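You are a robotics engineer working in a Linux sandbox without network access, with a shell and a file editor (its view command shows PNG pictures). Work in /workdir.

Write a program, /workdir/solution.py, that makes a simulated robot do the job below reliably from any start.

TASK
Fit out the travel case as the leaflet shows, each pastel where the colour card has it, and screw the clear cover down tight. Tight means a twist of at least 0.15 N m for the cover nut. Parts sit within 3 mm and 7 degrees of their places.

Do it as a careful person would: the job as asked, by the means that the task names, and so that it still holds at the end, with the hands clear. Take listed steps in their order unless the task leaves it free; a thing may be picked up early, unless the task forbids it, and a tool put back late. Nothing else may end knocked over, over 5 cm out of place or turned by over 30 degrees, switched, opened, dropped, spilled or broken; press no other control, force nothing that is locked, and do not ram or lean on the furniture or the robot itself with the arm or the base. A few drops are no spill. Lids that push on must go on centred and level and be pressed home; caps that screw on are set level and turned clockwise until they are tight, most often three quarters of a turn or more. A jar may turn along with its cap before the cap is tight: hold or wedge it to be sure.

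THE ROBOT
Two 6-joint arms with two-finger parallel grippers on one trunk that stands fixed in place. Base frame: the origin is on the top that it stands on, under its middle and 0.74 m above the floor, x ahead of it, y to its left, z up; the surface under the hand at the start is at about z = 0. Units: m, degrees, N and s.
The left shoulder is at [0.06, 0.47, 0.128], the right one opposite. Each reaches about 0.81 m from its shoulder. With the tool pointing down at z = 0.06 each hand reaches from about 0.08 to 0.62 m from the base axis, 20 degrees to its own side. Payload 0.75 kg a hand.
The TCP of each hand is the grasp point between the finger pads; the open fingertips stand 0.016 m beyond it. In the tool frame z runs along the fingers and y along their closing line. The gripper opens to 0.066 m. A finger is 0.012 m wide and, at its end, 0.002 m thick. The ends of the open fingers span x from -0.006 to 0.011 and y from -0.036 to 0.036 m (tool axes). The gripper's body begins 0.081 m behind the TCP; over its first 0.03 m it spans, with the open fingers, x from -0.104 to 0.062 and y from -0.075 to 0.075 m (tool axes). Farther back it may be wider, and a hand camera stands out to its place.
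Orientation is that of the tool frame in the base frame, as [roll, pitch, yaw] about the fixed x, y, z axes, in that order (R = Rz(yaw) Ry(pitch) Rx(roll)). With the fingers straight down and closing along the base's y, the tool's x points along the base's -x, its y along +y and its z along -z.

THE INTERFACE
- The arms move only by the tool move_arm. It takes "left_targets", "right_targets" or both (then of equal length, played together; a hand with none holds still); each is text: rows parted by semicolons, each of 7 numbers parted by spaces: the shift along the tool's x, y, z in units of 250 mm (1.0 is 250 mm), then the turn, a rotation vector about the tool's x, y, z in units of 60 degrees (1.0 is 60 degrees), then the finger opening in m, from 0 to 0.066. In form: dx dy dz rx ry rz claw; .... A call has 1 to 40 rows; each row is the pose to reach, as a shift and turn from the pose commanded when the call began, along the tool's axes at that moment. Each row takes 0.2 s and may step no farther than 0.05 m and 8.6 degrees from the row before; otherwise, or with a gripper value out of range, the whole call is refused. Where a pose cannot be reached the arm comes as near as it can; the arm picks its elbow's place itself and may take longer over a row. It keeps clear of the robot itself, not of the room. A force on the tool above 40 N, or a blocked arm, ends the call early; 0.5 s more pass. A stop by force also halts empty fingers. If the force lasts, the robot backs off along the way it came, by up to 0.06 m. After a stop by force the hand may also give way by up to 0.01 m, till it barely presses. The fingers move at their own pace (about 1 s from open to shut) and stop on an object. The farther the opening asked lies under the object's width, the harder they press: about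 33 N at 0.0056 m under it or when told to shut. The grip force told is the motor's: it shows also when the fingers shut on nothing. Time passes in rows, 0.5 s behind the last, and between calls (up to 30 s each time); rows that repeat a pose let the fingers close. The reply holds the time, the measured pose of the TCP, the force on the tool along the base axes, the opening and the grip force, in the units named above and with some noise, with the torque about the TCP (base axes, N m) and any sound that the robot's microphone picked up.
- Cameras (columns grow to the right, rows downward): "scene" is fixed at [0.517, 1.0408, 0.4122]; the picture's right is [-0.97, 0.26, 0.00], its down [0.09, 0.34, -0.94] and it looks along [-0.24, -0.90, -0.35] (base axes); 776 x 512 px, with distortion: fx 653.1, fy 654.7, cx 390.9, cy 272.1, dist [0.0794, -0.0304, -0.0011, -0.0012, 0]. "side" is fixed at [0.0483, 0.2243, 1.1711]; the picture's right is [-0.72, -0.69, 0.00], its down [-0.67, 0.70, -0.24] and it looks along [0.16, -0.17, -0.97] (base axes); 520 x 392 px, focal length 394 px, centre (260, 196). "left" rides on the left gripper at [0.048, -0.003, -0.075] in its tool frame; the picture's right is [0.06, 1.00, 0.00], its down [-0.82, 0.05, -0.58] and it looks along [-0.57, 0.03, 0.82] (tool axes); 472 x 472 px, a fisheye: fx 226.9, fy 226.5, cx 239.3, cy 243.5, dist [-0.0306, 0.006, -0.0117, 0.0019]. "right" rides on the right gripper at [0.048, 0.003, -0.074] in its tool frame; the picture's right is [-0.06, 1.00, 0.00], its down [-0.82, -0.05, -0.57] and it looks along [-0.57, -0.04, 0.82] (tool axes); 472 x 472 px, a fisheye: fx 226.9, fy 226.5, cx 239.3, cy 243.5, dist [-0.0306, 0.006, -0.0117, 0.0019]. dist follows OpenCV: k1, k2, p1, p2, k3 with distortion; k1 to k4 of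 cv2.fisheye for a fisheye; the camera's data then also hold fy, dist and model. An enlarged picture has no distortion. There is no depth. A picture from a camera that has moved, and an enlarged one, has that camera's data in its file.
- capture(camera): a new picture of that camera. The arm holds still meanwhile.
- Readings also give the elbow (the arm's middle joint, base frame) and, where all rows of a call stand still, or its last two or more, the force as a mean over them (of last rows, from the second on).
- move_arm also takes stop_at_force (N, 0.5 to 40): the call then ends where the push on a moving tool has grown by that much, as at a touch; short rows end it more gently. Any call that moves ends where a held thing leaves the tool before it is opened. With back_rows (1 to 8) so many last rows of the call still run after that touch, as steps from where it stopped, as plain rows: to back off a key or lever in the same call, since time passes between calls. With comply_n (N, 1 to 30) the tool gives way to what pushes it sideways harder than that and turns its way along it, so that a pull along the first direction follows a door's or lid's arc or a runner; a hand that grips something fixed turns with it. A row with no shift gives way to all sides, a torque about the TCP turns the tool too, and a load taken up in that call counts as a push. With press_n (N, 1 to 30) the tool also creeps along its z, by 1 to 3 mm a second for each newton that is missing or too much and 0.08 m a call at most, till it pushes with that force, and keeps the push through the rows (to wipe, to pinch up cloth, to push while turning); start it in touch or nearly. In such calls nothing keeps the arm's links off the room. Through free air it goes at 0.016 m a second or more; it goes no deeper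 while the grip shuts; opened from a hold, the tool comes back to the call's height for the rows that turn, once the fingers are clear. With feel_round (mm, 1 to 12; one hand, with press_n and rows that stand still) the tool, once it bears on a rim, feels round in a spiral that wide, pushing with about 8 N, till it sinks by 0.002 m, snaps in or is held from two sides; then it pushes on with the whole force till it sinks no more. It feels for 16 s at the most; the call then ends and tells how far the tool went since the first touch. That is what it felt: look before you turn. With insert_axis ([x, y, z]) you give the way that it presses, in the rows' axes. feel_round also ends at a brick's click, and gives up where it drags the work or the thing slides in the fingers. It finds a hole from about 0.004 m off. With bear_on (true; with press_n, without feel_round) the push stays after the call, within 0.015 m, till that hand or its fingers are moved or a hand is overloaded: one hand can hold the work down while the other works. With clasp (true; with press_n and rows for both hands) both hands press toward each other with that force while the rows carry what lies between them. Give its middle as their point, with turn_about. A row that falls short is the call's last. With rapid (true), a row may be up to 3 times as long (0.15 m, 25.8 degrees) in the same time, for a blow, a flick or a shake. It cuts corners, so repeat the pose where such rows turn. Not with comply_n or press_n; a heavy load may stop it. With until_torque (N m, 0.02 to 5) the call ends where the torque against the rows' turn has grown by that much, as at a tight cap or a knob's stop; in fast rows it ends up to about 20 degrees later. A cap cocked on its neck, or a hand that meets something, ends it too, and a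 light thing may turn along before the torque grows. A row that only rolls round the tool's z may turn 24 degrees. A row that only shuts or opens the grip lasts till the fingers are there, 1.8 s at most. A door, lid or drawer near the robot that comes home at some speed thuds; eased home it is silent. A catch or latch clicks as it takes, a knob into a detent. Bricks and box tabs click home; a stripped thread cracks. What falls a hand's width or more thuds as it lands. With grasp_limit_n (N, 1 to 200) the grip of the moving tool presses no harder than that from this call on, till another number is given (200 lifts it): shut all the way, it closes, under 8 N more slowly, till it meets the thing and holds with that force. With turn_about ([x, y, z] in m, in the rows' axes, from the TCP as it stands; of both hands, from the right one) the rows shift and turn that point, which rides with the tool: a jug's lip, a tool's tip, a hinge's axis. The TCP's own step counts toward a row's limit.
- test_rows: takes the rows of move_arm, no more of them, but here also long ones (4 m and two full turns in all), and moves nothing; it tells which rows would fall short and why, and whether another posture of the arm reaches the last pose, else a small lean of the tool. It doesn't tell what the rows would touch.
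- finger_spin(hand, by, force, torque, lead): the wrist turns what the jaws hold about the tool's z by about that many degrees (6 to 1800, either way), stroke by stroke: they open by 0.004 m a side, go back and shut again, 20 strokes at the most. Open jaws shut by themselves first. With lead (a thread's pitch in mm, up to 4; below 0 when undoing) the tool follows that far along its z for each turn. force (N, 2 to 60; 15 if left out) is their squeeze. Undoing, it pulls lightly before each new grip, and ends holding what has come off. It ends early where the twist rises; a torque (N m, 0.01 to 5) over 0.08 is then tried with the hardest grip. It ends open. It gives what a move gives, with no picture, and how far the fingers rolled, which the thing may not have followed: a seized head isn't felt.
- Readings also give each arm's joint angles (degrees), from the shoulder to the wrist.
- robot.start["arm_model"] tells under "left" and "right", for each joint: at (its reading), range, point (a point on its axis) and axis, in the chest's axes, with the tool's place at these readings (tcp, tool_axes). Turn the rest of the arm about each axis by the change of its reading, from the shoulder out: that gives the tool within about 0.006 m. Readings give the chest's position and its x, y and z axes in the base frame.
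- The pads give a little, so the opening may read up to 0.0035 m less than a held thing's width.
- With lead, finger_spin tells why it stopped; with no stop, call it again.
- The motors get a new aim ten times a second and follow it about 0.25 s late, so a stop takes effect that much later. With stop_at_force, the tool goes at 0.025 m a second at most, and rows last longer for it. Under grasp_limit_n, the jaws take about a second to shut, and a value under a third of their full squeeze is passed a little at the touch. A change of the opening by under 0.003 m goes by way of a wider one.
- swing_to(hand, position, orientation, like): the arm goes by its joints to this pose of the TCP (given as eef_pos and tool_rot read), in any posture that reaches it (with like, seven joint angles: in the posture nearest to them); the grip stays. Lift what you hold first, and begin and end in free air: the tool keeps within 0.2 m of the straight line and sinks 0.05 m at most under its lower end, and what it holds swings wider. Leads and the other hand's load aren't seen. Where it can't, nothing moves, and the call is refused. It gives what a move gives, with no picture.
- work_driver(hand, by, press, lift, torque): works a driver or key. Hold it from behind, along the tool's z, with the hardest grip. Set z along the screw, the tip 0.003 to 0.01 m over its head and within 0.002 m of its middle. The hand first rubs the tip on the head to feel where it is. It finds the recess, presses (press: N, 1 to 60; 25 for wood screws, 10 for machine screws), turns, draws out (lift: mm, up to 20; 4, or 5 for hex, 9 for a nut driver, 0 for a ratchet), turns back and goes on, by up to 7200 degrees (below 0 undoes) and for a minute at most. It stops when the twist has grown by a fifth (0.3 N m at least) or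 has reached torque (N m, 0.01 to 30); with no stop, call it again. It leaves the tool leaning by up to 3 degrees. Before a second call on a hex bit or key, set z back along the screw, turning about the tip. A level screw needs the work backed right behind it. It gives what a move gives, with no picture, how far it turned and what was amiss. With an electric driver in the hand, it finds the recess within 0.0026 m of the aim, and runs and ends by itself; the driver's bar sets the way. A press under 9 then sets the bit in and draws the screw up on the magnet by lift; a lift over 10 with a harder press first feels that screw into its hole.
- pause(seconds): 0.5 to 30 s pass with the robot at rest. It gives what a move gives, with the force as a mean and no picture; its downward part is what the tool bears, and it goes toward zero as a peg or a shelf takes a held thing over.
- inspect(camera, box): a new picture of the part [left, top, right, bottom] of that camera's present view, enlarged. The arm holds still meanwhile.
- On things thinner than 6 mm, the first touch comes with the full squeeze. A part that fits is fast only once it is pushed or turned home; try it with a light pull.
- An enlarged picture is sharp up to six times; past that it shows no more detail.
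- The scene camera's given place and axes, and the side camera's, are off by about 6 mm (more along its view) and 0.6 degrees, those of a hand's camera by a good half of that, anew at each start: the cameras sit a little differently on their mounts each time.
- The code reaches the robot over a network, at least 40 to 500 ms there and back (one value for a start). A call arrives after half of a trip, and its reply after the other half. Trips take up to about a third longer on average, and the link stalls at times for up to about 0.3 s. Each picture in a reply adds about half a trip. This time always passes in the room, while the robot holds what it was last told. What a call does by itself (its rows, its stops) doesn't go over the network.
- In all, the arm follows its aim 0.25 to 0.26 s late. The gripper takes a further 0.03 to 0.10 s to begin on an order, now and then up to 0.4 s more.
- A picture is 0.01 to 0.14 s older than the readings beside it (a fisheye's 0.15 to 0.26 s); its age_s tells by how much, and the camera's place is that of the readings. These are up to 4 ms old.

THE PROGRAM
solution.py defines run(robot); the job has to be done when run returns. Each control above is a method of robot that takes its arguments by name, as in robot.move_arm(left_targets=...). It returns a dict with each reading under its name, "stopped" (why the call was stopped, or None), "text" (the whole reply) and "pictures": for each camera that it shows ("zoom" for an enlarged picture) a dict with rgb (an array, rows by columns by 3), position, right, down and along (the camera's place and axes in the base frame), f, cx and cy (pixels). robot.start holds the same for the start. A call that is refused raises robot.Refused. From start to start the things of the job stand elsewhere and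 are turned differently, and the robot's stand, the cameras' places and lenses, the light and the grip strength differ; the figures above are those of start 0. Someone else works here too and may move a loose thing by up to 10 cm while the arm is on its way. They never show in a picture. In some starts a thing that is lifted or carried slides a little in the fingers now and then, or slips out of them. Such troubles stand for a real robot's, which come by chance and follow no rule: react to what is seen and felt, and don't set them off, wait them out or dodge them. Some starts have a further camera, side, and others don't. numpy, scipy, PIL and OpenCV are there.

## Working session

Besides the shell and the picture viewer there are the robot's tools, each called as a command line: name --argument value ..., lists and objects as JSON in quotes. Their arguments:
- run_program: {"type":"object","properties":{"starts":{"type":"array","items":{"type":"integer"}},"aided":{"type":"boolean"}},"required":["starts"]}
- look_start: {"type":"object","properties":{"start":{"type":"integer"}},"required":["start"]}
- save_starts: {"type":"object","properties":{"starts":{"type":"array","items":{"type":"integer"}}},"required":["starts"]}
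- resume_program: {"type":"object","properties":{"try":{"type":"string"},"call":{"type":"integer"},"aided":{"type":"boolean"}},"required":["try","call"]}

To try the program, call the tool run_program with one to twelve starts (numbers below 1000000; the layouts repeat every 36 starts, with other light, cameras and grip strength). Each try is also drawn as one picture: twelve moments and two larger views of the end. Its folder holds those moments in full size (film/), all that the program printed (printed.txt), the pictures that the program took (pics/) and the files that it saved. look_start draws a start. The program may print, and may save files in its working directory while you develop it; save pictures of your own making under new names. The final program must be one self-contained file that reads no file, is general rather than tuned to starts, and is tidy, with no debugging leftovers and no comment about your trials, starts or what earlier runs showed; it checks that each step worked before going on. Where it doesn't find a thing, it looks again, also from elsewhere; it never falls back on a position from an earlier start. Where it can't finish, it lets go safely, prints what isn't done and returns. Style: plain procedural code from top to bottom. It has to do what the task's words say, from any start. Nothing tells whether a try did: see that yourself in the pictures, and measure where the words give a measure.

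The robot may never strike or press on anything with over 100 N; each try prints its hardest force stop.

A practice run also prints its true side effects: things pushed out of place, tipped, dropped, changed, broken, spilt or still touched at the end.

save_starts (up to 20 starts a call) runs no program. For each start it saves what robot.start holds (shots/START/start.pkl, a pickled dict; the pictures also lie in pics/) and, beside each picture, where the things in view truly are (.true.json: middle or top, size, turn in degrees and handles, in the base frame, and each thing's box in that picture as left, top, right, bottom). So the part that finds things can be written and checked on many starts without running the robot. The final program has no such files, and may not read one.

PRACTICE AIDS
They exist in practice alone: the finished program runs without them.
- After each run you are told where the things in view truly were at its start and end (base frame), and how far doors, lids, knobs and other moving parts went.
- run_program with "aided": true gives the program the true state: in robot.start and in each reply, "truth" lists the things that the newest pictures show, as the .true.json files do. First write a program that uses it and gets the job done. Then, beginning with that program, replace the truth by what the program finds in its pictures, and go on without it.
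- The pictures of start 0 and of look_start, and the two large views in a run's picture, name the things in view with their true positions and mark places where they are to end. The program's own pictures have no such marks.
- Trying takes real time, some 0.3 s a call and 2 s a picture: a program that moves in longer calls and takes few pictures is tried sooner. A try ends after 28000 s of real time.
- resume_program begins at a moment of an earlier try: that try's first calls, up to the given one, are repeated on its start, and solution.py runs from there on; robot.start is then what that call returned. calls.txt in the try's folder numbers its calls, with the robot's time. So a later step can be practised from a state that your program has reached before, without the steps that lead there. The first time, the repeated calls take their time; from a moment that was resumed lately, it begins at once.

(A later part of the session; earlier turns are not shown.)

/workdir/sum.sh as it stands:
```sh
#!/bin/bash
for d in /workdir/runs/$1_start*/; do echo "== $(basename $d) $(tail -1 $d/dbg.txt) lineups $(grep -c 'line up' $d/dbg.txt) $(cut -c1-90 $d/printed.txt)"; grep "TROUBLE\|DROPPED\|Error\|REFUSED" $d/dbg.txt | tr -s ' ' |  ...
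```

run_program --starts '[35790,27373,61,18,34,4]'

```text
start 35790: the program ran to its end; ended at 856 s after 431 calls; force stops 0; side effects: none; picture: runs/044_start35790/film.png
truly, at the start (base frame, m): case divider middle [0.196, 0.0, 0.015], turned 0.0 degrees; case divider middle [0.23, 0.0, 0.015], turned 0.0 degrees; case divider middle [0.264, 0.0, 0.015], turned 0.0 degrees; yellow half stick middle [0.425, -0.325, 0.012], turned -77.0 degrees; orange half stick middle [0.421, -0.524, 0.008], turned -35.0 degrees; red half stick middle [0.204, -0.145, 0.008], turned 17.0 degrees; pink half stick middle [0.512, -0.176, 0.008], turned 42.0 degrees; purple half stick middle [0.358, -0.404, 0.012], turned -105.0 degrees; blue half stick middle [0.526, -0.254, 0.008], turned -90.0 degrees; teal half stick middle [0.539, -0.465, 0.008], turned 98.0 degrees; green half stick middle [0.501, -0.351, 0.008], turned 111.0 degrees; brown half stick middle [0.174, -0.204, 0.008], turned 93.0 degrees; white half stick middle [0.381, -0.249, 0.012], turned -88.0 degrees; grey half stick middle [0.371, -0.312, 0.012], turned -74.0 degrees; black half stick middle [0.264, -0.404, 0.012], turned 80.0 degrees; clear case cover middle [0.268, 0.294, 0.011], turned 168.0 degrees
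truly, at the end (base frame, m): case divider middle [0.196, 0.0, 0.015], turned 0.0 degrees; case divider middle [0.23, 0.0, 0.015], turned 0.0 degrees; case divider middle [0.264, 0.0, 0.015], turned 0.0 degrees; yellow half stick middle [0.425, -0.325, 0.012], turned -77.0 degrees; orange half stick middle [0.421, -0.524, 0.008], turned -35.0 degrees; red half stick middle [0.204, -0.145, 0.008], turned 17.0 degrees; pink half stick middle [0.512, -0.176, 0.008], turned 42.0 degrees; purple half stick middle [0.358, -0.404, 0.012], turned -105.0 degrees; blue half stick middle [0.526, -0.254, 0.008], turned -90.0 degrees; teal half stick middle [0.539, -0.465, 0.008], turned 98.0 degrees; green half stick middle [0.501, -0.351, 0.008], turned 111.0 degrees; brown half stick middle [0.174, -0.204, 0.008], turned 93.0 degrees; white half stick middle [0.381, -0.249, 0.012], turned -88.0 degrees; grey half stick middle [0.371, -0.312, 0.012], turned -74.0 degrees; black half stick middle [0.264, -0.404, 0.012], turned 80.0 degrees; clear case cover middle [0.385, -0.002, 0.041], turned -91.0 degrees
Stopped: test. Not done: nut 2, divider 1, divider 2, divider 3, pastel 1 of bay 1, pastel 2 of bay 1, pastel 3 of bay 1, pastel 1 of bay 2, pastel 2 of bay 2, pastel 3 of bay 2, pastel 1 of bay 3, pastel 2 of bay 3, pastel 3 of bay 3, pastel 1 of bay 4, pastel 2 of bay 4, pastel 3 of bay 4.

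start 27373: the program ran to its end; ended at 432 s after 200 calls; force stops 0; side effects: none; picture: runs/044_start27373/film.png
truly, at the start (base frame, m): case divider middle [0.196, 0.1, 0.015], turned 0.0 degrees; case divider middle [0.23, 0.1, 0.015], turned 0.0 degrees; case divider middle [0.264, 0.1, 0.015], turned 0.0 degrees; yellow half stick middle [0.492, -0.248, 0.008], turned -100.0 degrees; orange half stick middle [0.207, -0.149, 0.008], turned -14.0 degrees; red half stick middle [0.505, 0.025, 0.008], turned -157.0 degrees; pink half stick middle [0.335, -0.131, 0.012], turned 163.0 degrees; purple half stick middle [0.156, -0.349, 0.008], turned -156.0 degrees; blue half stick middle [0.493, -0.131, 0.008], turned -104.0 degrees; teal half stick middle [0.504, -0.392, 0.008], turned -8.0 degrees; green half stick middle [0.413, -0.305, 0.012], turned 156.0 degrees; brown half stick middle [0.434, -0.382, 0.008], turned -83.0 degrees; white half stick middle [0.099, -0.038, 0.008], turned 121.0 degrees; grey half stick middle [0.129, -0.119, 0.008], turned -28.0 degrees; black half stick middle [0.322, -0.413, 0.008], turned -11.0 degrees; clear case cover middle [0.371, 0.482, 0.011], turned -100.0 degrees
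truly, at the end (base frame, m): case divider middle [0.196, 0.1, 0.015], turned 0.0 degrees; case divider middle [0.23, 0.1, 0.015], turned 0.0 degrees; case divider middle [0.264, 0.1, 0.015], turned 0.0 degrees; yellow half stick middle [0.492, -0.248, 0.008], turned -100.0 degrees; orange half stick middle [0.207, -0.149, 0.008], turned -14.0 degrees; red half stick middle [0.505, 0.025, 0.008], turned -157.0 degrees; pink half stick middle [0.335, -0.131, 0.012], turned 163.0 degrees; purple half stick middle [0.156, -0.349, 0.008], turned -156.0 degrees; blue half stick middle [0.493, -0.131, 0.008], turned -104.0 degrees; teal half stick middle [0.504, -0.392, 0.008], turned -8.0 degrees; green half stick middle [0.413, -0.305, 0.012], turned 156.0 degrees; brown half stick middle [0.434, -0.382, 0.008], turned -83.0 degrees; white half stick middle [0.099, -0.038, 0.008], turned 121.0 degrees; grey half stick middle [0.129, -0.119, 0.008], turned -28.0 degrees; black half stick middle [0.322, -0.413, 0.008], turned -11.0 degrees; clear case cover middle [0.385, 0.1, 0.041], turned -90.0 degrees
Stopped: test. Not done: nut 1, nut 2, divider 1, divider 2, divider 3, pastel 1 of bay 1, pastel 2 of bay 1, pastel 3 of bay 1, pastel 1 of bay 2, pastel 2 of bay 2, pastel 3 of bay 2, pastel 1 of bay 3, pastel 2 of bay 3, pastel 3 of bay 3, pastel 1 of bay 4, pastel 2 of bay 4, pastel 3 of bay 4.

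start 61: the program ran to its end; ended at 1133 s after 529 calls; force stops 0; side effects: none; picture: runs/044_start61/film.png
truly, at the start (base frame, m): case divider middle [0.146, 0.15, 0.015], turned 0.0 degrees; case divider middle [0.18, 0.15, 0.015], turned 0.0 degrees; case divider middle [0.214, 0.15, 0.015], turned 0.0 degrees; yellow half stick middle [0.446, 0.106, 0.008], turned 70.0 degrees; orange half stick middle [0.081, -0.326, 0.008], turned -112.0 degrees; red half stick middle [0.238, -0.168, 0.012], turned 30.0 degrees; pink half stick middle [0.338, -0.344, 0.008], turned -81.0 degrees; purple half stick middle [0.431, -0.203, 0.008], turned 52.0 degrees; blue half stick middle [0.224, -0.257, 0.012], turned -77.0 degrees; teal half stick middle [0.344, -0.202, 0.012], turned -26.0 degrees; green half stick middle [0.318, -0.067, 0.012], turned 117.0 degrees; brown half stick middle [0.454, -0.042, 0.008], turned 139.0 degrees; white half stick middle [0.46, -0.296, 0.008], turned 131.0 degrees; grey half stick middle [0.182, 0.061, 0.008], turned -173.0 degrees; black half stick middle [0.125, -0.177, 0.008], turned -110.0 degrees; clear case cover middle [0.251, 0.533, 0.011], turned -67.0 degrees
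truly, at the end (base frame, m): case divider middle [0.146, 0.15, 0.015], turned 0.0 degrees; case divider middle [0.18, 0.15, 0.015], turned 0.0 degrees; case divider middle [0.214, 0.15, 0.015], turned 0.0 degrees; yellow half stick middle [0.446, 0.106, 0.008], turned 70.0 degrees; orange half stick middle [0.081, -0.326, 0.008], turned -112.0 degrees; red half stick middle [0.238, -0.168, 0.012], turned 30.0 degrees; pink half stick middle [0.338, -0.344, 0.008], turned -81.0 degrees; purple half stick middle [0.431, -0.203, 0.008], turned 52.0 degrees; blue half stick middle [0.224, -0.257, 0.012], turned -77.0 degrees; teal half stick middle [0.344, -0.202, 0.012], turned -26.0 degrees; green half stick middle [0.318, -0.067, 0.012], turned 117.0 degrees; brown half stick middle [0.454, -0.042, 0.008], turned 139.0 degrees; white half stick middle [0.46, -0.296, 0.008], turned 131.0 degrees; grey half stick middle [0.182, 0.061, 0.008], turned -173.0 degrees; black half stick middle [0.125, -0.177, 0.008], turned -110.0 degrees; clear case cover middle [0.336, 0.151, 0.041], turned -90.0 degrees
Stopped: test. Not done: nut 2, divider 1, divider 2, divider 3, pastel 1 of bay 1, pastel 2 of bay 1, pastel 3 of bay 1, pastel 1 of bay 2, pastel 2 of bay 2, pastel 3 of bay 2, pastel 1 of bay 3, pastel 2 of bay 3, pastel 3 of bay 3, pastel 1 of bay 4, pastel 2 of bay 4, pastel 3 of bay 4.

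start 18: the program ran to its end; ended at 989 s after 429 calls; force stops 0; side effects: none; picture: runs/044_start18/film.png
truly, at the start (base frame, m): case divider middle [0.196, 0.1, 0.015], turned 0.0 degrees; case divider middle [0.23, 0.1, 0.015], turned 0.0 degrees; case divider middle [0.264, 0.1, 0.015], turned 0.0 degrees; yellow half stick middle [0.422, -0.301, 0.012], turned -69.0 degrees; orange half stick middle [0.426, -0.384, 0.008], turned -153.0 degrees; red half stick middle [0.266, -0.26, 0.012], turned 119.0 degrees; pink half stick middle [0.523, -0.35, 0.008], turned 77.0 degrees; purple half stick middle [0.3, -0.388, 0.008], turned -69.0 degrees; blue half stick middle [0.151, -0.054, 0.008], turned 74.0 degrees; teal half stick middle [0.12, -0.347, 0.008], turned -78.0 degrees; green half stick middle [0.201, -0.08, 0.008], turned 76.0 degrees; brown half stick middle [0.2, -0.302, 0.008], turned -126.0 degrees; white half stick middle [0.099, -0.211, 0.008], turned -116.0 degrees; grey half stick middle [0.518, -0.094, 0.008], turned -76.0 degrees; black half stick middle [0.493, -0.208, 0.008], turned -126.0 degrees; clear case cover middle [0.298, 0.45, 0.011], turned -57.0 degrees
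truly, at the end (base frame, m): case divider middle [0.196, 0.1, 0.015], turned 0.0 degrees; case divider middle [0.23, 0.1, 0.015], turned 0.0 degrees; case divider middle [0.264, 0.1, 0.015], turned 0.0 degrees; yellow half stick middle [0.422, -0.301, 0.012], turned -69.0 degrees; orange half stick middle [0.426, -0.384, 0.008], turned -153.0 degrees; red half stick middle [0.266, -0.26, 0.012], turned 119.0 degrees; pink half stick middle [0.523, -0.35, 0.008], turned 77.0 degrees; purple half stick middle [0.3, -0.388, 0.008], turned -69.0 degrees; blue half stick middle [0.151, -0.054, 0.008], turned 74.0 degrees; teal half stick middle [0.12, -0.347, 0.008], turned -78.0 degrees; green half stick middle [0.201, -0.08, 0.008], turned 76.0 degrees; brown half stick middle [0.2, -0.302, 0.008], turned -126.0 degrees; white half stick middle [0.099, -0.211, 0.008], turned -116.0 degrees; grey half stick middle [0.518, -0.094, 0.008], turned -76.0 degrees; black half stick middle [0.493, -0.208, 0.008], turned -126.0 degrees; clear case cover middle [0.385, 0.099, 0.041], turned -90.0 degrees

start 34: the program ran to its end; ended at 653 s after 360 calls; force stops 0; side effects: none; picture: runs/044_start34/film.png
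truly, at the start (base frame, m): case divider middle [0.146, 0.1, 0.015], turned 0.0 degrees; case divider middle [0.18, 0.1, 0.015], turned 0.0 degrees; case divider middle [0.214, 0.1, 0.015], turned 0.0 degrees; yellow half stick middle [0.212, -0.137, 0.012], turned 44.0 degrees; orange half stick middle [0.461, 0.017, 0.008], turned 56.0 degrees; red half stick middle [0.238, -0.424, 0.008], turned -38.0 degrees; pink half stick middle [0.006, -0.268, 0.008], turned 8.0 degrees; purple half stick middle [-0.009, -0.132, 0.008], turned -172.0 degrees; blue half stick middle [0.12, -0.028, 0.008], turned -90.0 degrees; teal half stick middle [0.134, -0.286, 0.008], turned 144.0 degrees; green half stick middle [0.444, -0.07, 0.008], turned 114.0 degrees; brown half stick middle [0.363, -0.169, 0.012], turned -171.0 degrees; white half stick middle [0.349, -0.239, 0.012], turned -25.0 degrees; grey half stick middle [0.1, -0.128, 0.008], turned -105.0 degrees; black half stick middle [0.334, -0.305, 0.012], turned 47.0 degrees; clear case cover middle [0.229, 0.443, 0.011], turned 98.0 degrees
truly, at the end (base frame, m): case divider middle [0.146, 0.1, 0.015], turned 0.0 degrees; case divider middle [0.18, 0.1, 0.015], turned 0.0 degrees; case divider middle [0.214, 0.1, 0.015], turned 0.0 degrees; yellow half stick middle [0.212, -0.137, 0.012], turned 44.0 degrees; orange half stick middle [0.461, 0.017, 0.008], turned 56.0 degrees; red half stick middle [0.238, -0.424, 0.008], turned -38.0 degrees; pink half stick middle [0.006, -0.268, 0.008], turned 8.0 degrees; purple half stick middle [-0.009, -0.132, 0.008], turned -172.0 degrees; blue half stick middle [0.12, -0.028, 0.008], turned -90.0 degrees; teal half stick middle [0.134, -0.286, 0.008], turned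 144.0 degrees; green half stick middle [0.444, -0.07, 0.008], turned 114.0 degrees; brown half stick middle [0.363, -0.169, 0.012], turned -171.0 degrees; white half stick middle [0.349, -0.239, 0.012], turned -25.0 degrees; grey half stick middle [0.1, -0.128, 0.008], turned -105.0 degrees; black half stick middle [0.334, -0.305, 0.012], turned 47.0 degrees; clear case cover middle [0.335, 0.099, 0.041], turned 90.0 degrees
Stopped: no grip takes the nut to its place. Not done: nut 1, nut 2, divider 1, divider 2, divider 3, pastel 1 of bay 1, pastel 2 of bay 1, pastel 3 of bay 1, pastel 1 of bay 2, pastel 2 of bay 2, pastel 3 of bay 2, pastel 1 of bay 3, pastel 2 of bay 3, pastel 3 of bay 3, pastel 1 of bay 4, pastel 2 of bay 4, pastel 3 of bay 4.

start 4: the program ran to its end; ended at 937 s after 443 calls; force stops 0; side effects: none; picture: runs/044_start4/film.png
truly, at the start (base frame, m): case divider middle [0.146, 0.15, 0.015], turned 0.0 degrees; case divider middle [0.18, 0.15, 0.015], turned 0.0 degrees; case divider middle [0.214, 0.15, 0.015], turned 0.0 degrees; yellow half stick middle [0.14, 0.048, 0.008], turned 91.0 degrees; orange half stick middle [0.436, -0.124, 0.008], turned 1.0 degrees; red half stick middle [0.213, -0.188, 0.012], turned 85.0 degrees; pink half stick middle [0.086, -0.164, 0.008], turned 136.0 degrees; purple half stick middle [0.074, 0.033, 0.008], turned 79.0 degrees; blue half stick middle [0.588, -0.254, 0.008], turned 130.0 degrees; teal half stick middle [0.346, -0.027, 0.008], turned 0.0 degrees; green half stick middle [-0.005, 0.1, 0.008], turned -74.0 degrees; brown half stick middle [0.236, -0.353, 0.008], turned -47.0 degrees; white half stick middle [0.366, -0.348, 0.008], turned 175.0 degrees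; grey half stick middle [0.173, -0.165, 0.008], turned -89.0 degrees; black half stick middle [0.221, -0.118, 0.012], turned 142.0 degrees; clear case cover middle [0.276, 0.482, 0.011], turned -2.0 degrees
truly, at the end (base frame, m): case divider middle [0.146, 0.15, 0.015], turned 0.0 degrees; case divider middle [0.18, 0.15, 0.015], turned 0.0 degrees; case divider middle [0.214, 0.15, 0.015], turned 0.0 degrees; yellow half stick middle [0.14, 0.048, 0.008], turned 91.0 degrees; orange half stick middle [0.436, -0.124, 0.008], turned 1.0 degrees; red half stick middle [0.213, -0.188, 0.012], turned 85.0 degrees; pink half stick middle [0.086, -0.164, 0.008], turned 136.0 degrees; purple half stick middle [0.074, 0.033, 0.008], turned 79.0 degrees; blue half stick middle [0.588, -0.254, 0.008], turned 130.0 degrees; teal half stick middle [0.346, -0.027, 0.008], turned 0.0 degrees; green half stick middle [-0.005, 0.1, 0.008], turned -74.0 degrees; brown half stick middle [0.236, -0.353, 0.008], turned -47.0 degrees; white half stick middle [0.366, -0.348, 0.008], turned 175.0 degrees; grey half stick middle [0.173, -0.165, 0.008], turned -89.0 degrees; black half stick middle [0.221, -0.118, 0.012], turned 142.0 degrees; clear case cover middle [0.334, 0.151, 0.041], turned -90.0 degrees
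Stopped: the nut slipped out of the fingers. Not done: nut 2, divider 1, divider 2, divider 3, pastel 1 of bay 1, pastel 2 of bay 1, pastel 3 of bay 1, pastel 1 of bay 2, pastel 2 of bay 2, pastel 3 of bay 2, pastel 1 of bay 3, pastel 2 of bay 3, pastel 3 of bay 3, pastel 1 of bay 4, pastel 2 of bay 4, pastel 3 of bay 4.
```

```bash
cd /workdir && ls runs | tail -8 && ./sum.sh 044 | head -80
```

```text
043_start4
043_start61
044_start18
044_start27373
044_start34
044_start35790
044_start4
044_start61
== 044_start18 429 real time 1043 cpu 100 lineups 3 
96 TROUBLE test
96 DROPPED [236.85 -7.86 55.47] [235.3 -10.79 -0.1 ] 0.0406
134 TROUBLE lies otherwise
162 TROUBLE lies otherwise
208 TROUBLE lies otherwise
304 TROUBLE the nut slipped out of the fingers
== 044_start27373 200 real time 504 cpu 107 lineups 1 Stopped: test. Not done: nut 1, nut 2, divider 1, divider 2, divider 3, pastel 1 of bay 1,
96 TROUBLE test
96 DROPPED [149.49 238.86 61.98] [150.6 238.77 -1.59] 0.04
134 TROUBLE lies otherwise
158 TROUBLE lies otherwise
162 TROUBLE lies otherwise
166 TROUBLE lies otherwise
== 044_start34 360 real time 703 cpu 119 lineups 1 Stopped: no grip takes the nut to its place. Not done: nut 1, nut 2, divider 1, divider 2,
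98 TROUBLE test
98 DROPPED [ 37.77 217.9 60.59] [ 36.5 219.6 0.32] 0.0401
136 TROUBLE lies otherwise
136 TROUBLE no grip takes the nut to its place
173 TROUBLE lies otherwise
173 TROUBLE no grip takes the nut to its place
== 044_start35790 431 real time 933 cpu 125 lineups 2 Stopped: test. Not done: nut 2, divider 1, divider 2, divider 3, pastel 1 of bay 1, pastel
99 TROUBLE test
99 DROPPED [236.83 113.78 57.72] [236.08 111.81 0.44] 0.0398
307 TROUBLE test
307 DROPPED [499.65 -74.17 52.42] [501.34 -73.91 0.15] 0.04
345 TROUBLE lies otherwise
371 TROUBLE lies otherwise
== 044_start4 443 real time 977 cpu 140 lineups 2 Stopped: the nut slipped out of the fingers. Not done: nut 2, divider 1, divider 2, divide
98 TROUBLE test
98 DROPPED [193.96 340.05 61.22] [193.42 339.75 -0.06] 0.0405
268 TROUBLE test
268 DROPPED [445.89 -0.45 58.28] [445.11 0.2 -2.04] 0.0395
306 TROUBLE lies otherwise
339 TROUBLE lies otherwise
== 044_start61 529 real time 1137 cpu 137 lineups 2 Stopped: test. Not done: nut 2, divider 1, divider 2, divider 3, pastel 1 of bay 1, pastel
98 TROUBLE test
98 DROPPED [174.76 238.41 61.41] [175.56 239.63 -0.85] 0.04
228 TROUBLE the nut is not where it was
277 TROUBLE test
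277 DROPPED [157.77 -66.5 57.25] [160.02 -68.31 -0.07] 0.0395
315 TROUBLE lies otherwise
```

```bash
cd /workdir && wc -l src/*.py && cat exp7.py && cat src/90_job.py
```

```text
   28 src/00_head.py
   57 src/10_geometry.py
   51 src/20_arm.py
  181 src/30_motion.py
  140 src/40_vision.py
  144 src/50_shapes.py
   93 src/55_calibration.py
  284 src/60_find.py
  182 src/70_plan.py
   97 src/75_survey.py
  272 src/80_handle.py
  119 src/90_job.py
 1648 total
_tu=take_up;_fill=fill;_drops=[0]
def take_up(world,arm,thing,grip):
    _tu(world,arm,thing,grip)
    if thing['kind']=='nut' and not thing.get('tilt') and _drops[0]:
        _drops[0]-=1;rng=np.random.default_rng(int(abs(arm['reading'][0,3])*1e6));rise(arm)
        t=shift(z=-.01)@tool_of(arm);c=[(strain(arm,t@turn('y',-a*DEG)),a) for a in (rng.uniform(55,80),45,-35,25)]
        a=next((a for s,a in c if s<np.inf),0);dbg('XDROP',a)
        follow(arm,straight(tool_of(arm),t@turn('y',-a*DEG),.01));load,arm['load']=arm['load'],None;set_fingers(arm,.04);glide(arm,t);arm['load']=load
        raise Dropped('test')
def fill(world,place):
    if place['kind'] in('divider','pastel'):
        if place['kind']=='pastel': world['to do'].append({**place,'kind':'pastel','skip':1}) if not place.get('skip') else None
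        elif not place.get('skip'): world['to do'].append({**place,'skip':1})
        return
    _drops[0]=1;_fill(world,place)
# ---------------------------------------------------------------- the job

def list_places():
    """The places to fill, in the leaflet's order, with their poses in the case's frame."""
    places = [{"kind": "divider", "name": f"divider {k + 1}", "seat": flat(0, y, SLOT_FLOOR)} for k, y in enumerate(SLOT_Y)]
    places += [{"kind": "pastel", "name": f"pastel {k % 3 + 1} of bay {k // 3 + 1}", "field": k,
                "seat": flat(x, y, POCKET_FLOOR, np.pi / 2)} for k, (y, x) in enumerate(itertools.product(BAY_Y, ROW_X))]
    places += [{"kind": "cover", "name": "the cover", "seat": flat(0, 0, CASE_TOP, np.pi / 2)}]
    return places + [{"kind": "nut", "name": f"nut {k + 1}", "seat": flat(0, y, CASE_TOP + SIZE["cover"][2])} for k, y in enumerate(STUD_Y)]


def plan(world, thing, place):
    """The arm, the grip and the goal for the thing's next move, and whether that is its last."""
    room, kind = obstacles(world, thing), thing["kind"]
    goals = [world["case"] @ place["seat"] @ turn("z", yaw * DEG) for yaw in range(0, 360, 30 if kind == "nut" else 180)]
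    firsts = holds(world, room, righting_grips(thing["tilt"]) if thing.get("tilt") else grips(kind), thing["pose"])
    lasts = holds(world, room, grips(kind), goals[0])
    direct = direct_move(room, [hold for hold in firsts if hold[2]["fits"]], goals)
    by_table = move_by_table(world, room, firsts, [hold for hold in lasts if hold[2]["fits"]]) if direct[0] > 3 else [np.inf]
    dbg("PLAN", place["name"], round(direct[0], 1), round(by_table[0], 1))  #D
    if min(direct[0], by_table[0]) == np.inf:
        raise Trouble(f"no grip takes the {kind} to its place")
    return (*direct[1:], True) if direct[0] < by_table[0] + 2.5 else (*by_table[1:], False)


def check_seat(world, arm, thing, seat):
    """Tells whether the thing sits at its place. If it doesn't, it stays among the loose things."""
    off, tilt = look_at_seat(world, arm, thing, seat)
    return norm(off * [0.6, 0.6, 1]) < 2.6 * MM and norm(tilt) < 5.5 * DEG


def advance(world, place):
    """Move the part for this place once. Tells whether it is home now."""
    for arm in world["arms"]:
        if arm["load"]:
            lay_down(world, arm, arm["load"]["pose"])
    for change in LOOKOUT_CHANGES:
        if not world["stock taken"] or not choices(world, place):
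            take_stock(world, look_around(world, change))
    if not choices(world, place):
        raise Stuck(f"the {place['kind']} is nowhere in sight")
    thing = min(choices(world, place), key=lambda thing: apart(thing["pose"], world["case"] @ place["seat"]))
    arm, grip, goal, last = plan(world, thing, place)
    arm["opening"] = max(grip["opening"], 0.04)
    travel(world, arm, raised(thing["pose"] @ grip["approach"], 0.075))
    if not in_case(world, thing["pose"]) and not look_at(world, arm, thing):
        dbg("TROUBLE lies otherwise")  #D
        return False
    blocked = effort(obstacles(world, thing), arm, thing["pose"] @ grip["approach"], grip["opening"]) == np.inf
    if blocked or all(other is not thing for other in choices(world, place)):
        dbg("TROUBLE plan anew", blocked)  #D
        return False
    take_up(world, arm, thing, grip)
    if not last:
        lay_down(world, arm, goal)
        return False
    seat = inv(world["case"]) @ goal
    try:
        insert(world, arm, seat)
    except Dropped:
        # What leaves the fingers right over its seat may have fallen home, and is checked like any other part.
        dbg("TROUBLE dropped in insert", apart(tool_of(arm) @ thing["held"], goal))  #D
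        if apart(tool_of(arm) @ thing["held"], goal) > 12 * MM:
            raise
    if thing["kind"] == "nut":
        if not screw_down(world, arm, seat):
            print(f"Not done for certain: {place['name']} is on its stud, but may not be tight.")
    else:
        let_go(world, arm)
        if not check_seat(world, arm, thing, seat):
            dbg("TROUBLE not seated")  #D
            return False
    corners = points_on(MARK[thing["kind"]], place["seat"])
    world["fitted"][place["name"]] = np.r_[np.c_[corners.min(0) - MM, corners.max(0) + MM].ravel(), 0][None]
    take_off_list(world["loose"], thing)
    return True


def fill(world, place):
    """Fill a place. After any trouble the table is looked over again."""
    reason = "it does not sit right"
    for _ in range(14):
        try:
            if advance(world, place):
                return
        except (Trouble, world["refused"]) as trouble:
            dbg("TROUBLE", trouble)  #D
            reason, world["stock taken"] = trouble, False
            for arm in world["arms"]:
                if arm["load"] and isinstance(trouble, Dropped):
                    dbg("DROPPED", (tool_of(arm) @ arm["load"]["held"])[:3, 3] / MM, arm["load"]["pose"][:3, 3] / MM, arm["width"])  #D
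                    world["loose"].append(arm["load"])
                    arm["load"] = None
                    KEEP.setdefault("drop", []).append(slim(look(arm)))  #D
    raise Stuck(reason)


def run(robot):
    world = {"arms": [new_arm(name, robot) for name in ("left", "right")], "to do": list_places(), "fitted": {}, "vacant": [],
             "refused": robot.Refused}
    for arm in world["arms"]:
        note(arm, robot.start)
        lose_step(arm)
    try:
        for arm in world["arms"][::-1]:
            swing(arm, resting_pose(arm))
        get_bearings(world)
        while world["to do"]:
            fill(world, world["to do"][0])
            world["to do"].pop(0)
    except (Trouble, Stuck, robot.Refused) as trouble:
        print(f"Stopped: {trouble}. Not done: {', '.join(place['name'] for place in world['to do'])}.")
    for arm in world["arms"]:
        try:
            if arm["load"]:
                lay_down(world, arm, arm["load"]["pose"])
            park(arm)
        except (Trouble, robot.Refused) as trouble:
            print(f"The {arm['name']} hand could not get clear: {trouble}.")
```

```bash
cd /workdir && cat src/80_handle.py
```

```text
# ---------------------------------------------------------------- measuring a part from close by

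def tipped_nut(view, guesses):
    """What a close view shows of a nut near one of these poses, if it leans, lies on its side or stands on its head."""
    views, doubt = [look_closely(view, apply(guesses[0], [0, 0, 9 * MM]), 0.055)], spread([4, 4, 0.7], [0.3, 0.3, 8])
    fits = [{"tilt": tilt, **fit_pose(views, tipped_shape(tilt), guess @ turn("z", yaw * DEG), doubt, (24, 7))}
            for guess in guesses for tilt, yaw in [(0, 0), (180, 0), *itertools.product((46, 90), range(0, 360, 20))]]
    fit = max(fits, key=lambda fit: fit["count"] * (fit["share"] - 0.25))
    dbg_fit("lie %d " % fit["tilt"] + str([max(round(f["count"] * (f["share"] - 0.25)) for f in fits if f["tilt"] == t) for t in (0, 46, 90, 180)]), views, tipped_shape(fit["tilt"]), fit, guesses[0])  #D
    return {"tilt": fit["tilt"], "pose": fit["pose"], "evidence": 2 * fit["share"]} if fit["tilt"] and fit["share"] > 0.47 else {"tilt": 0}


def look_at(world, arm, thing):
    """Find the thing's pose anew from above it. Tells whether it lies about as it was thought to."""
    view, kind = look(arm), thing["kind"]
    doubt = spread([4, 4, 0.7], [0.3, 0.3, 3 if kind == "divider" else 8])
    guesses = [(0, 0)] if kind == "divider" else [(0, 0), *ring_edges(8 * MM, 0, 4)[:, :2]]
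    seen = max((recognise([view], kind, thing["pose"] @ shift(*guess), doubt) for guess in guesses), key=lambda seen: seen["evidence"])
    dbg_fit(kind, [view], SHAPE[kind], {"count": 0, "share": seen["evidence"], "pose": seen["pose"]}, thing["pose"]); dbg("   colour", seen.get("colour"))  #D
    if kind == "nut":
        seen.update(tipped_nut(view, [thing["pose"], seen["pose"]]))
    if seen["evidence"] < 0.6:
        world["vacant"].append(thing["pose"])
        raise Trouble(f"the {kind} is not where it was")
    if kind == "cover":
        seen["pose"] = flat(*seen["pose"][:3, 3], yaw_of(thing["pose"]))
    elif kind == "pastel":
        seen["colour"] = (seen["colour"] + thing["colour"]) / 2
    as_thought = seen.get("tilt", 0) == thing.get("tilt", 0) and abs(yaw_of(inv(thing["pose"]) @ seen["pose"])) < 25 * DEG
    thing.update(seen)
    return as_thought


def zoom_in(view, kind, pose):
    size = SIZE[MARK[kind]]
    return look_closely(view, apply(pose, size * [0, 0, 0.7]), 0.5 * size[0] + 10 * MM)


def case_as_seen(world, view, kind, pose):
    """The case's pose in a view in which a part at this pose hides some of it."""
    seen = sight_case(world, masked(view, [points_on(MARK[kind], pose)]), world["case"], spread(2, 0.5), (4,))
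    return world["case"] if seen is None else seen


def side_view(world, arm, case, pose):
    """What the other hand sees of the divider that this one holds at the pose. The case's edges place its camera."""
    other = other_arm(world, arm)
    other["opening"] = OPEN
    post = within_reach(other, down(pose[0, 3], pose[1, 3] + 0.28 * other["side"], 0.15, -90 * DEG * other["side"], 15 * DEG))
    follow(other, way_through(other, [tool_of(other), post]))
    view = look_closely(look(other), np.r_[case[0, 3], pose[1, 3], CASE_TOP], 0.085)
    view = masked(view, [apply(tool_of(arm), body) for body in hand_bodies(arm["width"])])
    fit = fit_pose([masked(view, [points_on("divider", pose)])], case_shape(world), case, spread(2, 0.3), (14, 4))
    dbg_fit("sidecase", [view], case_shape(world), fit, case)  #D
    return [{**view, "camera": case @ inv(fit["pose"]) @ view["camera"]}] if fit["share"] > 0.4 else []


def fit_load(arm, view, more=()):
    """Find how the thing lies in the fingers, between which it can slide and swivel."""
    thing = arm["load"]
    kind, expected = thing["kind"], view["tool"] @ thing["gripped"]
    closing = abs(thing["gripped"][1, :3])
    if kind == "pastel":
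        views, doubt = [view], spread(2.5 - 2.2 * closing, 0.4 + 1.6 * closing)
        fits = [fit_pose(views, SHAPE[kind], expected @ shift(z=slid * MM), doubt, searches)
                for slid in (0, -5, 4) for searches in ((15, 5), (4,))]
        fit = max(fits, key=lambda fit: fit["share"] + contrast(view, fit["pose"], kind) - norm((fit["pose"] - expected)[:3, 3]) / 0.05)
    else:
        views = [zoom_in(view, kind, expected), *more]
        doubt = spread([4, 0.1, 3], [0.05, 5, 0.3]) if kind == "divider" else spread(2.5 - 2 * closing, 1.5 + 3 * closing)
        fit = fit_pose(views, SHAPE[kind], expected, doubt, (48, 14, 5))
    for view in views: dbg_fit("held " + kind, [view], SHAPE[kind], fit, expected)  #D
    if fit["share"] > 0.4:
        thing["held"] = inv(tool_of(arm)) @ fit["pose"]


def resting_poses(kind):
    """How a thing may come to rest at its seat: home, or with an end or a side or all of it on the rim."""
    rows = {"pastel": [(4, 0, 3.4, 0, 8), (7, 0, 3.4, 0, 8), (10, 0, 3.4, 0, 8), (0, 3, 3.5, 26, 0), (0, 6, 6, 0, 0)],
            "divider": [(0, 0, 6, 0, 5), (2, 0, 11.5, 0, 10.5), (0, 2, 23, 0, 0)],
            "cover": [(0, 0, 8.5, 0, 3.5), (2, 0, 17, 0, 0)], "nut": [(0, 0, z, 0, 0) for z in (3, 6, 14)]}[kind]
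    middle = shift(z=SIZE[kind][2] / 2)
    return [np.eye(4)] + [middle @ twist(spread([side * x, side * y, z], [side * roll, -side * pitch, 0])) @ inv(middle)
                          for x, y, z, roll, pitch in rows for side in (1, -1)]


def look_at_seat(world, arm, thing, seat):
    """Find the pose of a thing that was set on its seat, from above and then aslant across its length, which tells
    heights. The case's edges place the camera while no cover lies on them. Gives the shift and the turn from the seat."""
    kind, goal = thing["kind"], world["case"] @ seat
    views = [look(arm)]
    arm["opening"], yaw = OPEN, -90 * DEG * arm["side"] * (kind == "divider")
    travel(world, arm, within_reach(arm, flat(*goal[:2, 3], 0, yaw) @ down(-0.03, 0, TRAVEL_HEIGHT, 0, 20 * DEG)))
    views.append(look(arm))
    if kind != "nut":
        views = [{**view, "camera": world["case"] @ inv(case_as_seen(world, view, kind, goal)) @ view["camera"]} for view in views]
    boxes = np.concatenate([CASE_BOXES, *world["fitted"].values()])
    fits = [fit_pose(views, lambda eye: unhidden(SHAPE[kind](eye), boxes, eye, seat @ rest), goal @ rest, spread(1, 1.2), (4,))
            for rest in resting_poses(kind)]
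    fit = max(fits, key=lambda fit: fit["share"])
    for view in views: dbg_fit("seated " + kind + str([round(float(f["share"]), 2) for f in (fits[0], max(fits[1:], key=lambda f: f["share"]))]), [view], SHAPE[kind], fit, goal)  #D
    if fit["share"] < 0.45:
        raise Trouble(f"the {kind} is not at its place")
    thing["pose"] = fit["pose"]
    dbg("SEAT", kind, round(fit["share"], 2), untwist(inv(goal) @ fit["pose"]) * U)  #D
    return np.split(untwist(inv(goal) @ fit["pose"]), 2)


# ---------------------------------------------------------------- taking up and setting down

SQUEEZE = {"divider": 200, "pastel": 14, "cover": 200, "nut": 20}
ENTRY = {"divider": 23 * MM, "pastel": 6 * MM, "cover": 17 * MM, "nut": 14 * MM}
PLAY = {"divider": 0.6 * MM, "pastel": 1.2 * MM, "cover": 1.2 * MM, "nut": 0.8 * MM}
HOME = {"divider": 8 * MM, "pastel": 4 * MM, "cover": 5 * MM, "nut": 9.5 * MM}
HOVER = {"divider": 36 * MM, "pastel": 25 * MM, "cover": 31 * MM, "nut": 28 * MM}
AIMS_MM = {"divider": (0.3, 0.7, 0.7, 0, 0, 0.3), "pastel": (0, 1, -1), "cover": (0,) * 6, "nut": (0,) * 6}


def take_off_list(things, thing):
    things[:] = [other for other in things if other is not thing]


def reach_around(arm, thing, grip):
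    arm["opening"] = grip["opening"]
    glide(arm, shift(z=22 * MM) @ thing["pose"] @ grip["approach"])
    if lower(arm, inv(grip["approach"]), thing["pose"], 10 * MM, 4 * MM) > 3 * MM:
        arm["setbacks"].append(tool_of(arm))
        raise Trouble(f"the fingers don't get around the {thing['kind']}")


def take_up(world, arm, thing, grip):
    kind, held = thing["kind"], inv(grip["tool"])
    reach_around(arm, thing, grip)
    set_fingers(arm, 0, SQUEEZE[kind])
    dbg("width", arm["width"])  #D
    if not -4 * MM < arm["width"] - grip["width"] < 2 * MM or arm["width"] < 2 * MM:
        set_fingers(arm, min(max(grip["opening"], arm["width"] + 6 * MM), OPEN))
        world["vacant"].append(thing["pose"])
        raise Trouble(f"the fingers missed the {kind}")
    take_off_list(world["loose"], thing)
    arm["load"] = thing
    held[[0, 2], 3] += (inv(tool_of(arm)) @ thing["pose"] - inv(grip["approach"]))[[0, 2], 3]
    thing.update(gripped=held, held=held, grip=grip)
    if in_case(world, thing["pose"]):
        lift_out(arm, ENTRY[kind])
    elif kind == "cover":
        draw_clear(world, arm)


def let_go(world, arm):
    thing, arm["load"] = arm["load"], None
    thing["pose"] = tool_of(arm) @ thing["held"]
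    world["loose"].append(thing)
    set_fingers(arm, thing["grip"]["opening"])
    rise(arm)


def lay_down(world, arm, spot):
    """Lay what the hand holds on a free spot of the table, or back where it was."""
    thing = arm["load"]
    travel(world, arm, shift(z=18 * MM) @ spot @ inv(thing["held"]))
    if thing["kind"] != "divider" and not thing.get("tilt"):
        fit_load(arm, look(arm))
    if lower(arm, thing["held"], spot, 2 * MM, 3 * MM) > 7 * MM and spot is not thing["pose"]:
        arm["setbacks"].append(tool_of(arm))
        raise Trouble("something lies in the way")
    let_go(world, arm)
    thing["pose"] = level(thing["pose"], spot[2, 3])


def insert(world, arm, seat):
    """Line up what the hand holds with its seat, a pose in the case's frame, and lower it home. Where it catches, it is
    lifted and aimed a little differently along its length."""
    thing = arm["load"]
    kind, goal = thing["kind"], world["case"] @ seat
    for along in np.array(AIMS_MM[kind]) * np.copysign(MM, thing["gripped"][0, 0]):
        travel(world, arm, shift(z=HOVER[kind]) @ goal @ inv(thing["held"]))
        view, pose = look(arm), tool_of(arm) @ thing["held"]
        case = case_as_seen(world, view, kind, pose)
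        fit_load(arm, view, side_view(world, arm, case, pose) if kind == "divider" else [])
        goal = case @ seat @ shift(along)
        off = untwist(inv(goal) @ tool_of(arm) @ thing["held"])
        dbg("line up", off * U)  #D
        if norm(off[3:5]) > 3 * DEG:
            continue
        left = lower(arm, thing["held"], goal, ENTRY[kind], PLAY[kind], SIZE[kind][0])
        dbg("LEFT", kind, round(left / MM, 1))  #D
        if left < HOME[kind] and (kind != "nut" or left > 2 * MM):
            return
        lift_out(arm, ENTRY[kind] - left)
    raise Trouble(f"the {kind} does not go home")


# ---------------------------------------------------------------- screwing

PITCH, STROKE_END, TIGHT = 1 * MM, 155 * DEG, 0.15
AROUND_NUT = SIZE["nut"][0] + 14 * MM


def shut_on_nut(arm, squeeze):
    set_fingers(arm, 0, squeeze)
    if arm["width"] < SIZE["nut"][0] - 3 * MM:
        raise Trouble("the fingers missed the nut")
    return tool_of(arm)


def tighten(arm, centre):
    """Turn a snug nut on in small steps, gripping it hard anew as the fingers slip, well past the twist that is asked,
    as the readings are rough. Gives the twist, beyond the wrist's own friction, that it bore in three readings."""
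    idle, twists = [], [0, 0]
    for along_pads in np.array([2.5, 0, -0.5, 1, 0, -0.5]) * MM:
        steer(arm, shift(*-along_pads * tool_of(arm)[:3, 0]) @ centre)
        for _ in range(2):
            roll(arm, 4 * DEG, 5)
            idle.append(arm["twist"])
        start = shut_on_nut(arm, 200)
        for _ in range(10):
            roll(arm, 4 * DEG, 5)
            twists.append(arm["twist"])
            borne = sorted(twists)[-3] - np.mean(idle)
            if borne > 1.7 * TIGHT or apart(tool_of(arm), start) > 3 * MM:
                break
        dbg("TWISTS", LOG[-1][2][arm["name"] + "_grasp_force"], round(borne, 2), round(tool_of(arm)[2, 3] / MM, 1), (inv(tool_of(arm)) @ centre)[:2, 3] / MM, round(np.mean(idle), 2), np.array(twists[-1 - _:]) - np.mean(idle))  #D
        set_fingers(arm, AROUND_NUT)
        if not 0.6 * TIGHT < borne < 1.7 * TIGHT:
            break
    return borne


def turn_home(arm, centre):
    """Turn the nut between the fingers down, stroke by stroke, and tighten it once it seems snug. Tells whether it got tight."""
    for stroke in range(12):
        shut_on_nut(arm, SQUEEZE["nut"])
        by = STROKE_END - joints(arm, arm["reading"])[5]
        try:
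            roll(arm, by, 8.4, PITCH * by / (2 * np.pi), until_torque=0.1)
            centre, snug = level(tool_of(arm), centre[2, 3]), stroke > 8
        except Trouble:
            snug = True
        dbg("stroke", tool_of(arm)[:3, 3] / MM, arm["width"], arm["twist"], arm["push"])  #D
        relief = 0.5 * MM * max(arm["push"], 0)
        set_fingers(arm, AROUND_NUT)
        if snug:
            steer(arm, centre)
        roll(arm, -STROKE_END - joints(arm, arm["reading"])[5], 22, -relief)
        if snug and tighten(arm, centre) > 1.3 * TIGHT:
            return True
        steer(arm, centre)
    return False


def screw_down(world, arm, seat):
    """Screw down the nut that the hand has set on its stud, with the fingertips well above the cover. Tells whether it
    was felt to be tight and seen to lie on the cover."""
    nut, arm["load"] = arm["load"], None
    hold = world["case"] @ seat @ shift(z=4 * MM)
    tool = hold @ nut["grip"]["tool"]
    for attempt in range(3):
        if attempt:
            reach_around(arm, {**nut, "pose": hold}, nut["grip"])
        try:
            tight = turn_home(arm, level(tool_of(arm), tool[2, 3]))
        except Trouble:
            tight = False
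            set_fingers(arm, AROUND_NUT)
        travel(world, arm, raised(tool))
        off, _ = look_at_seat(world, arm, nut, seat)
        if norm(off[:2]) > 4 * MM:
            raise Trouble("the nut is not on its stud")
        if tight and off[2] < 3.2 * MM:
            return True
    return False
```

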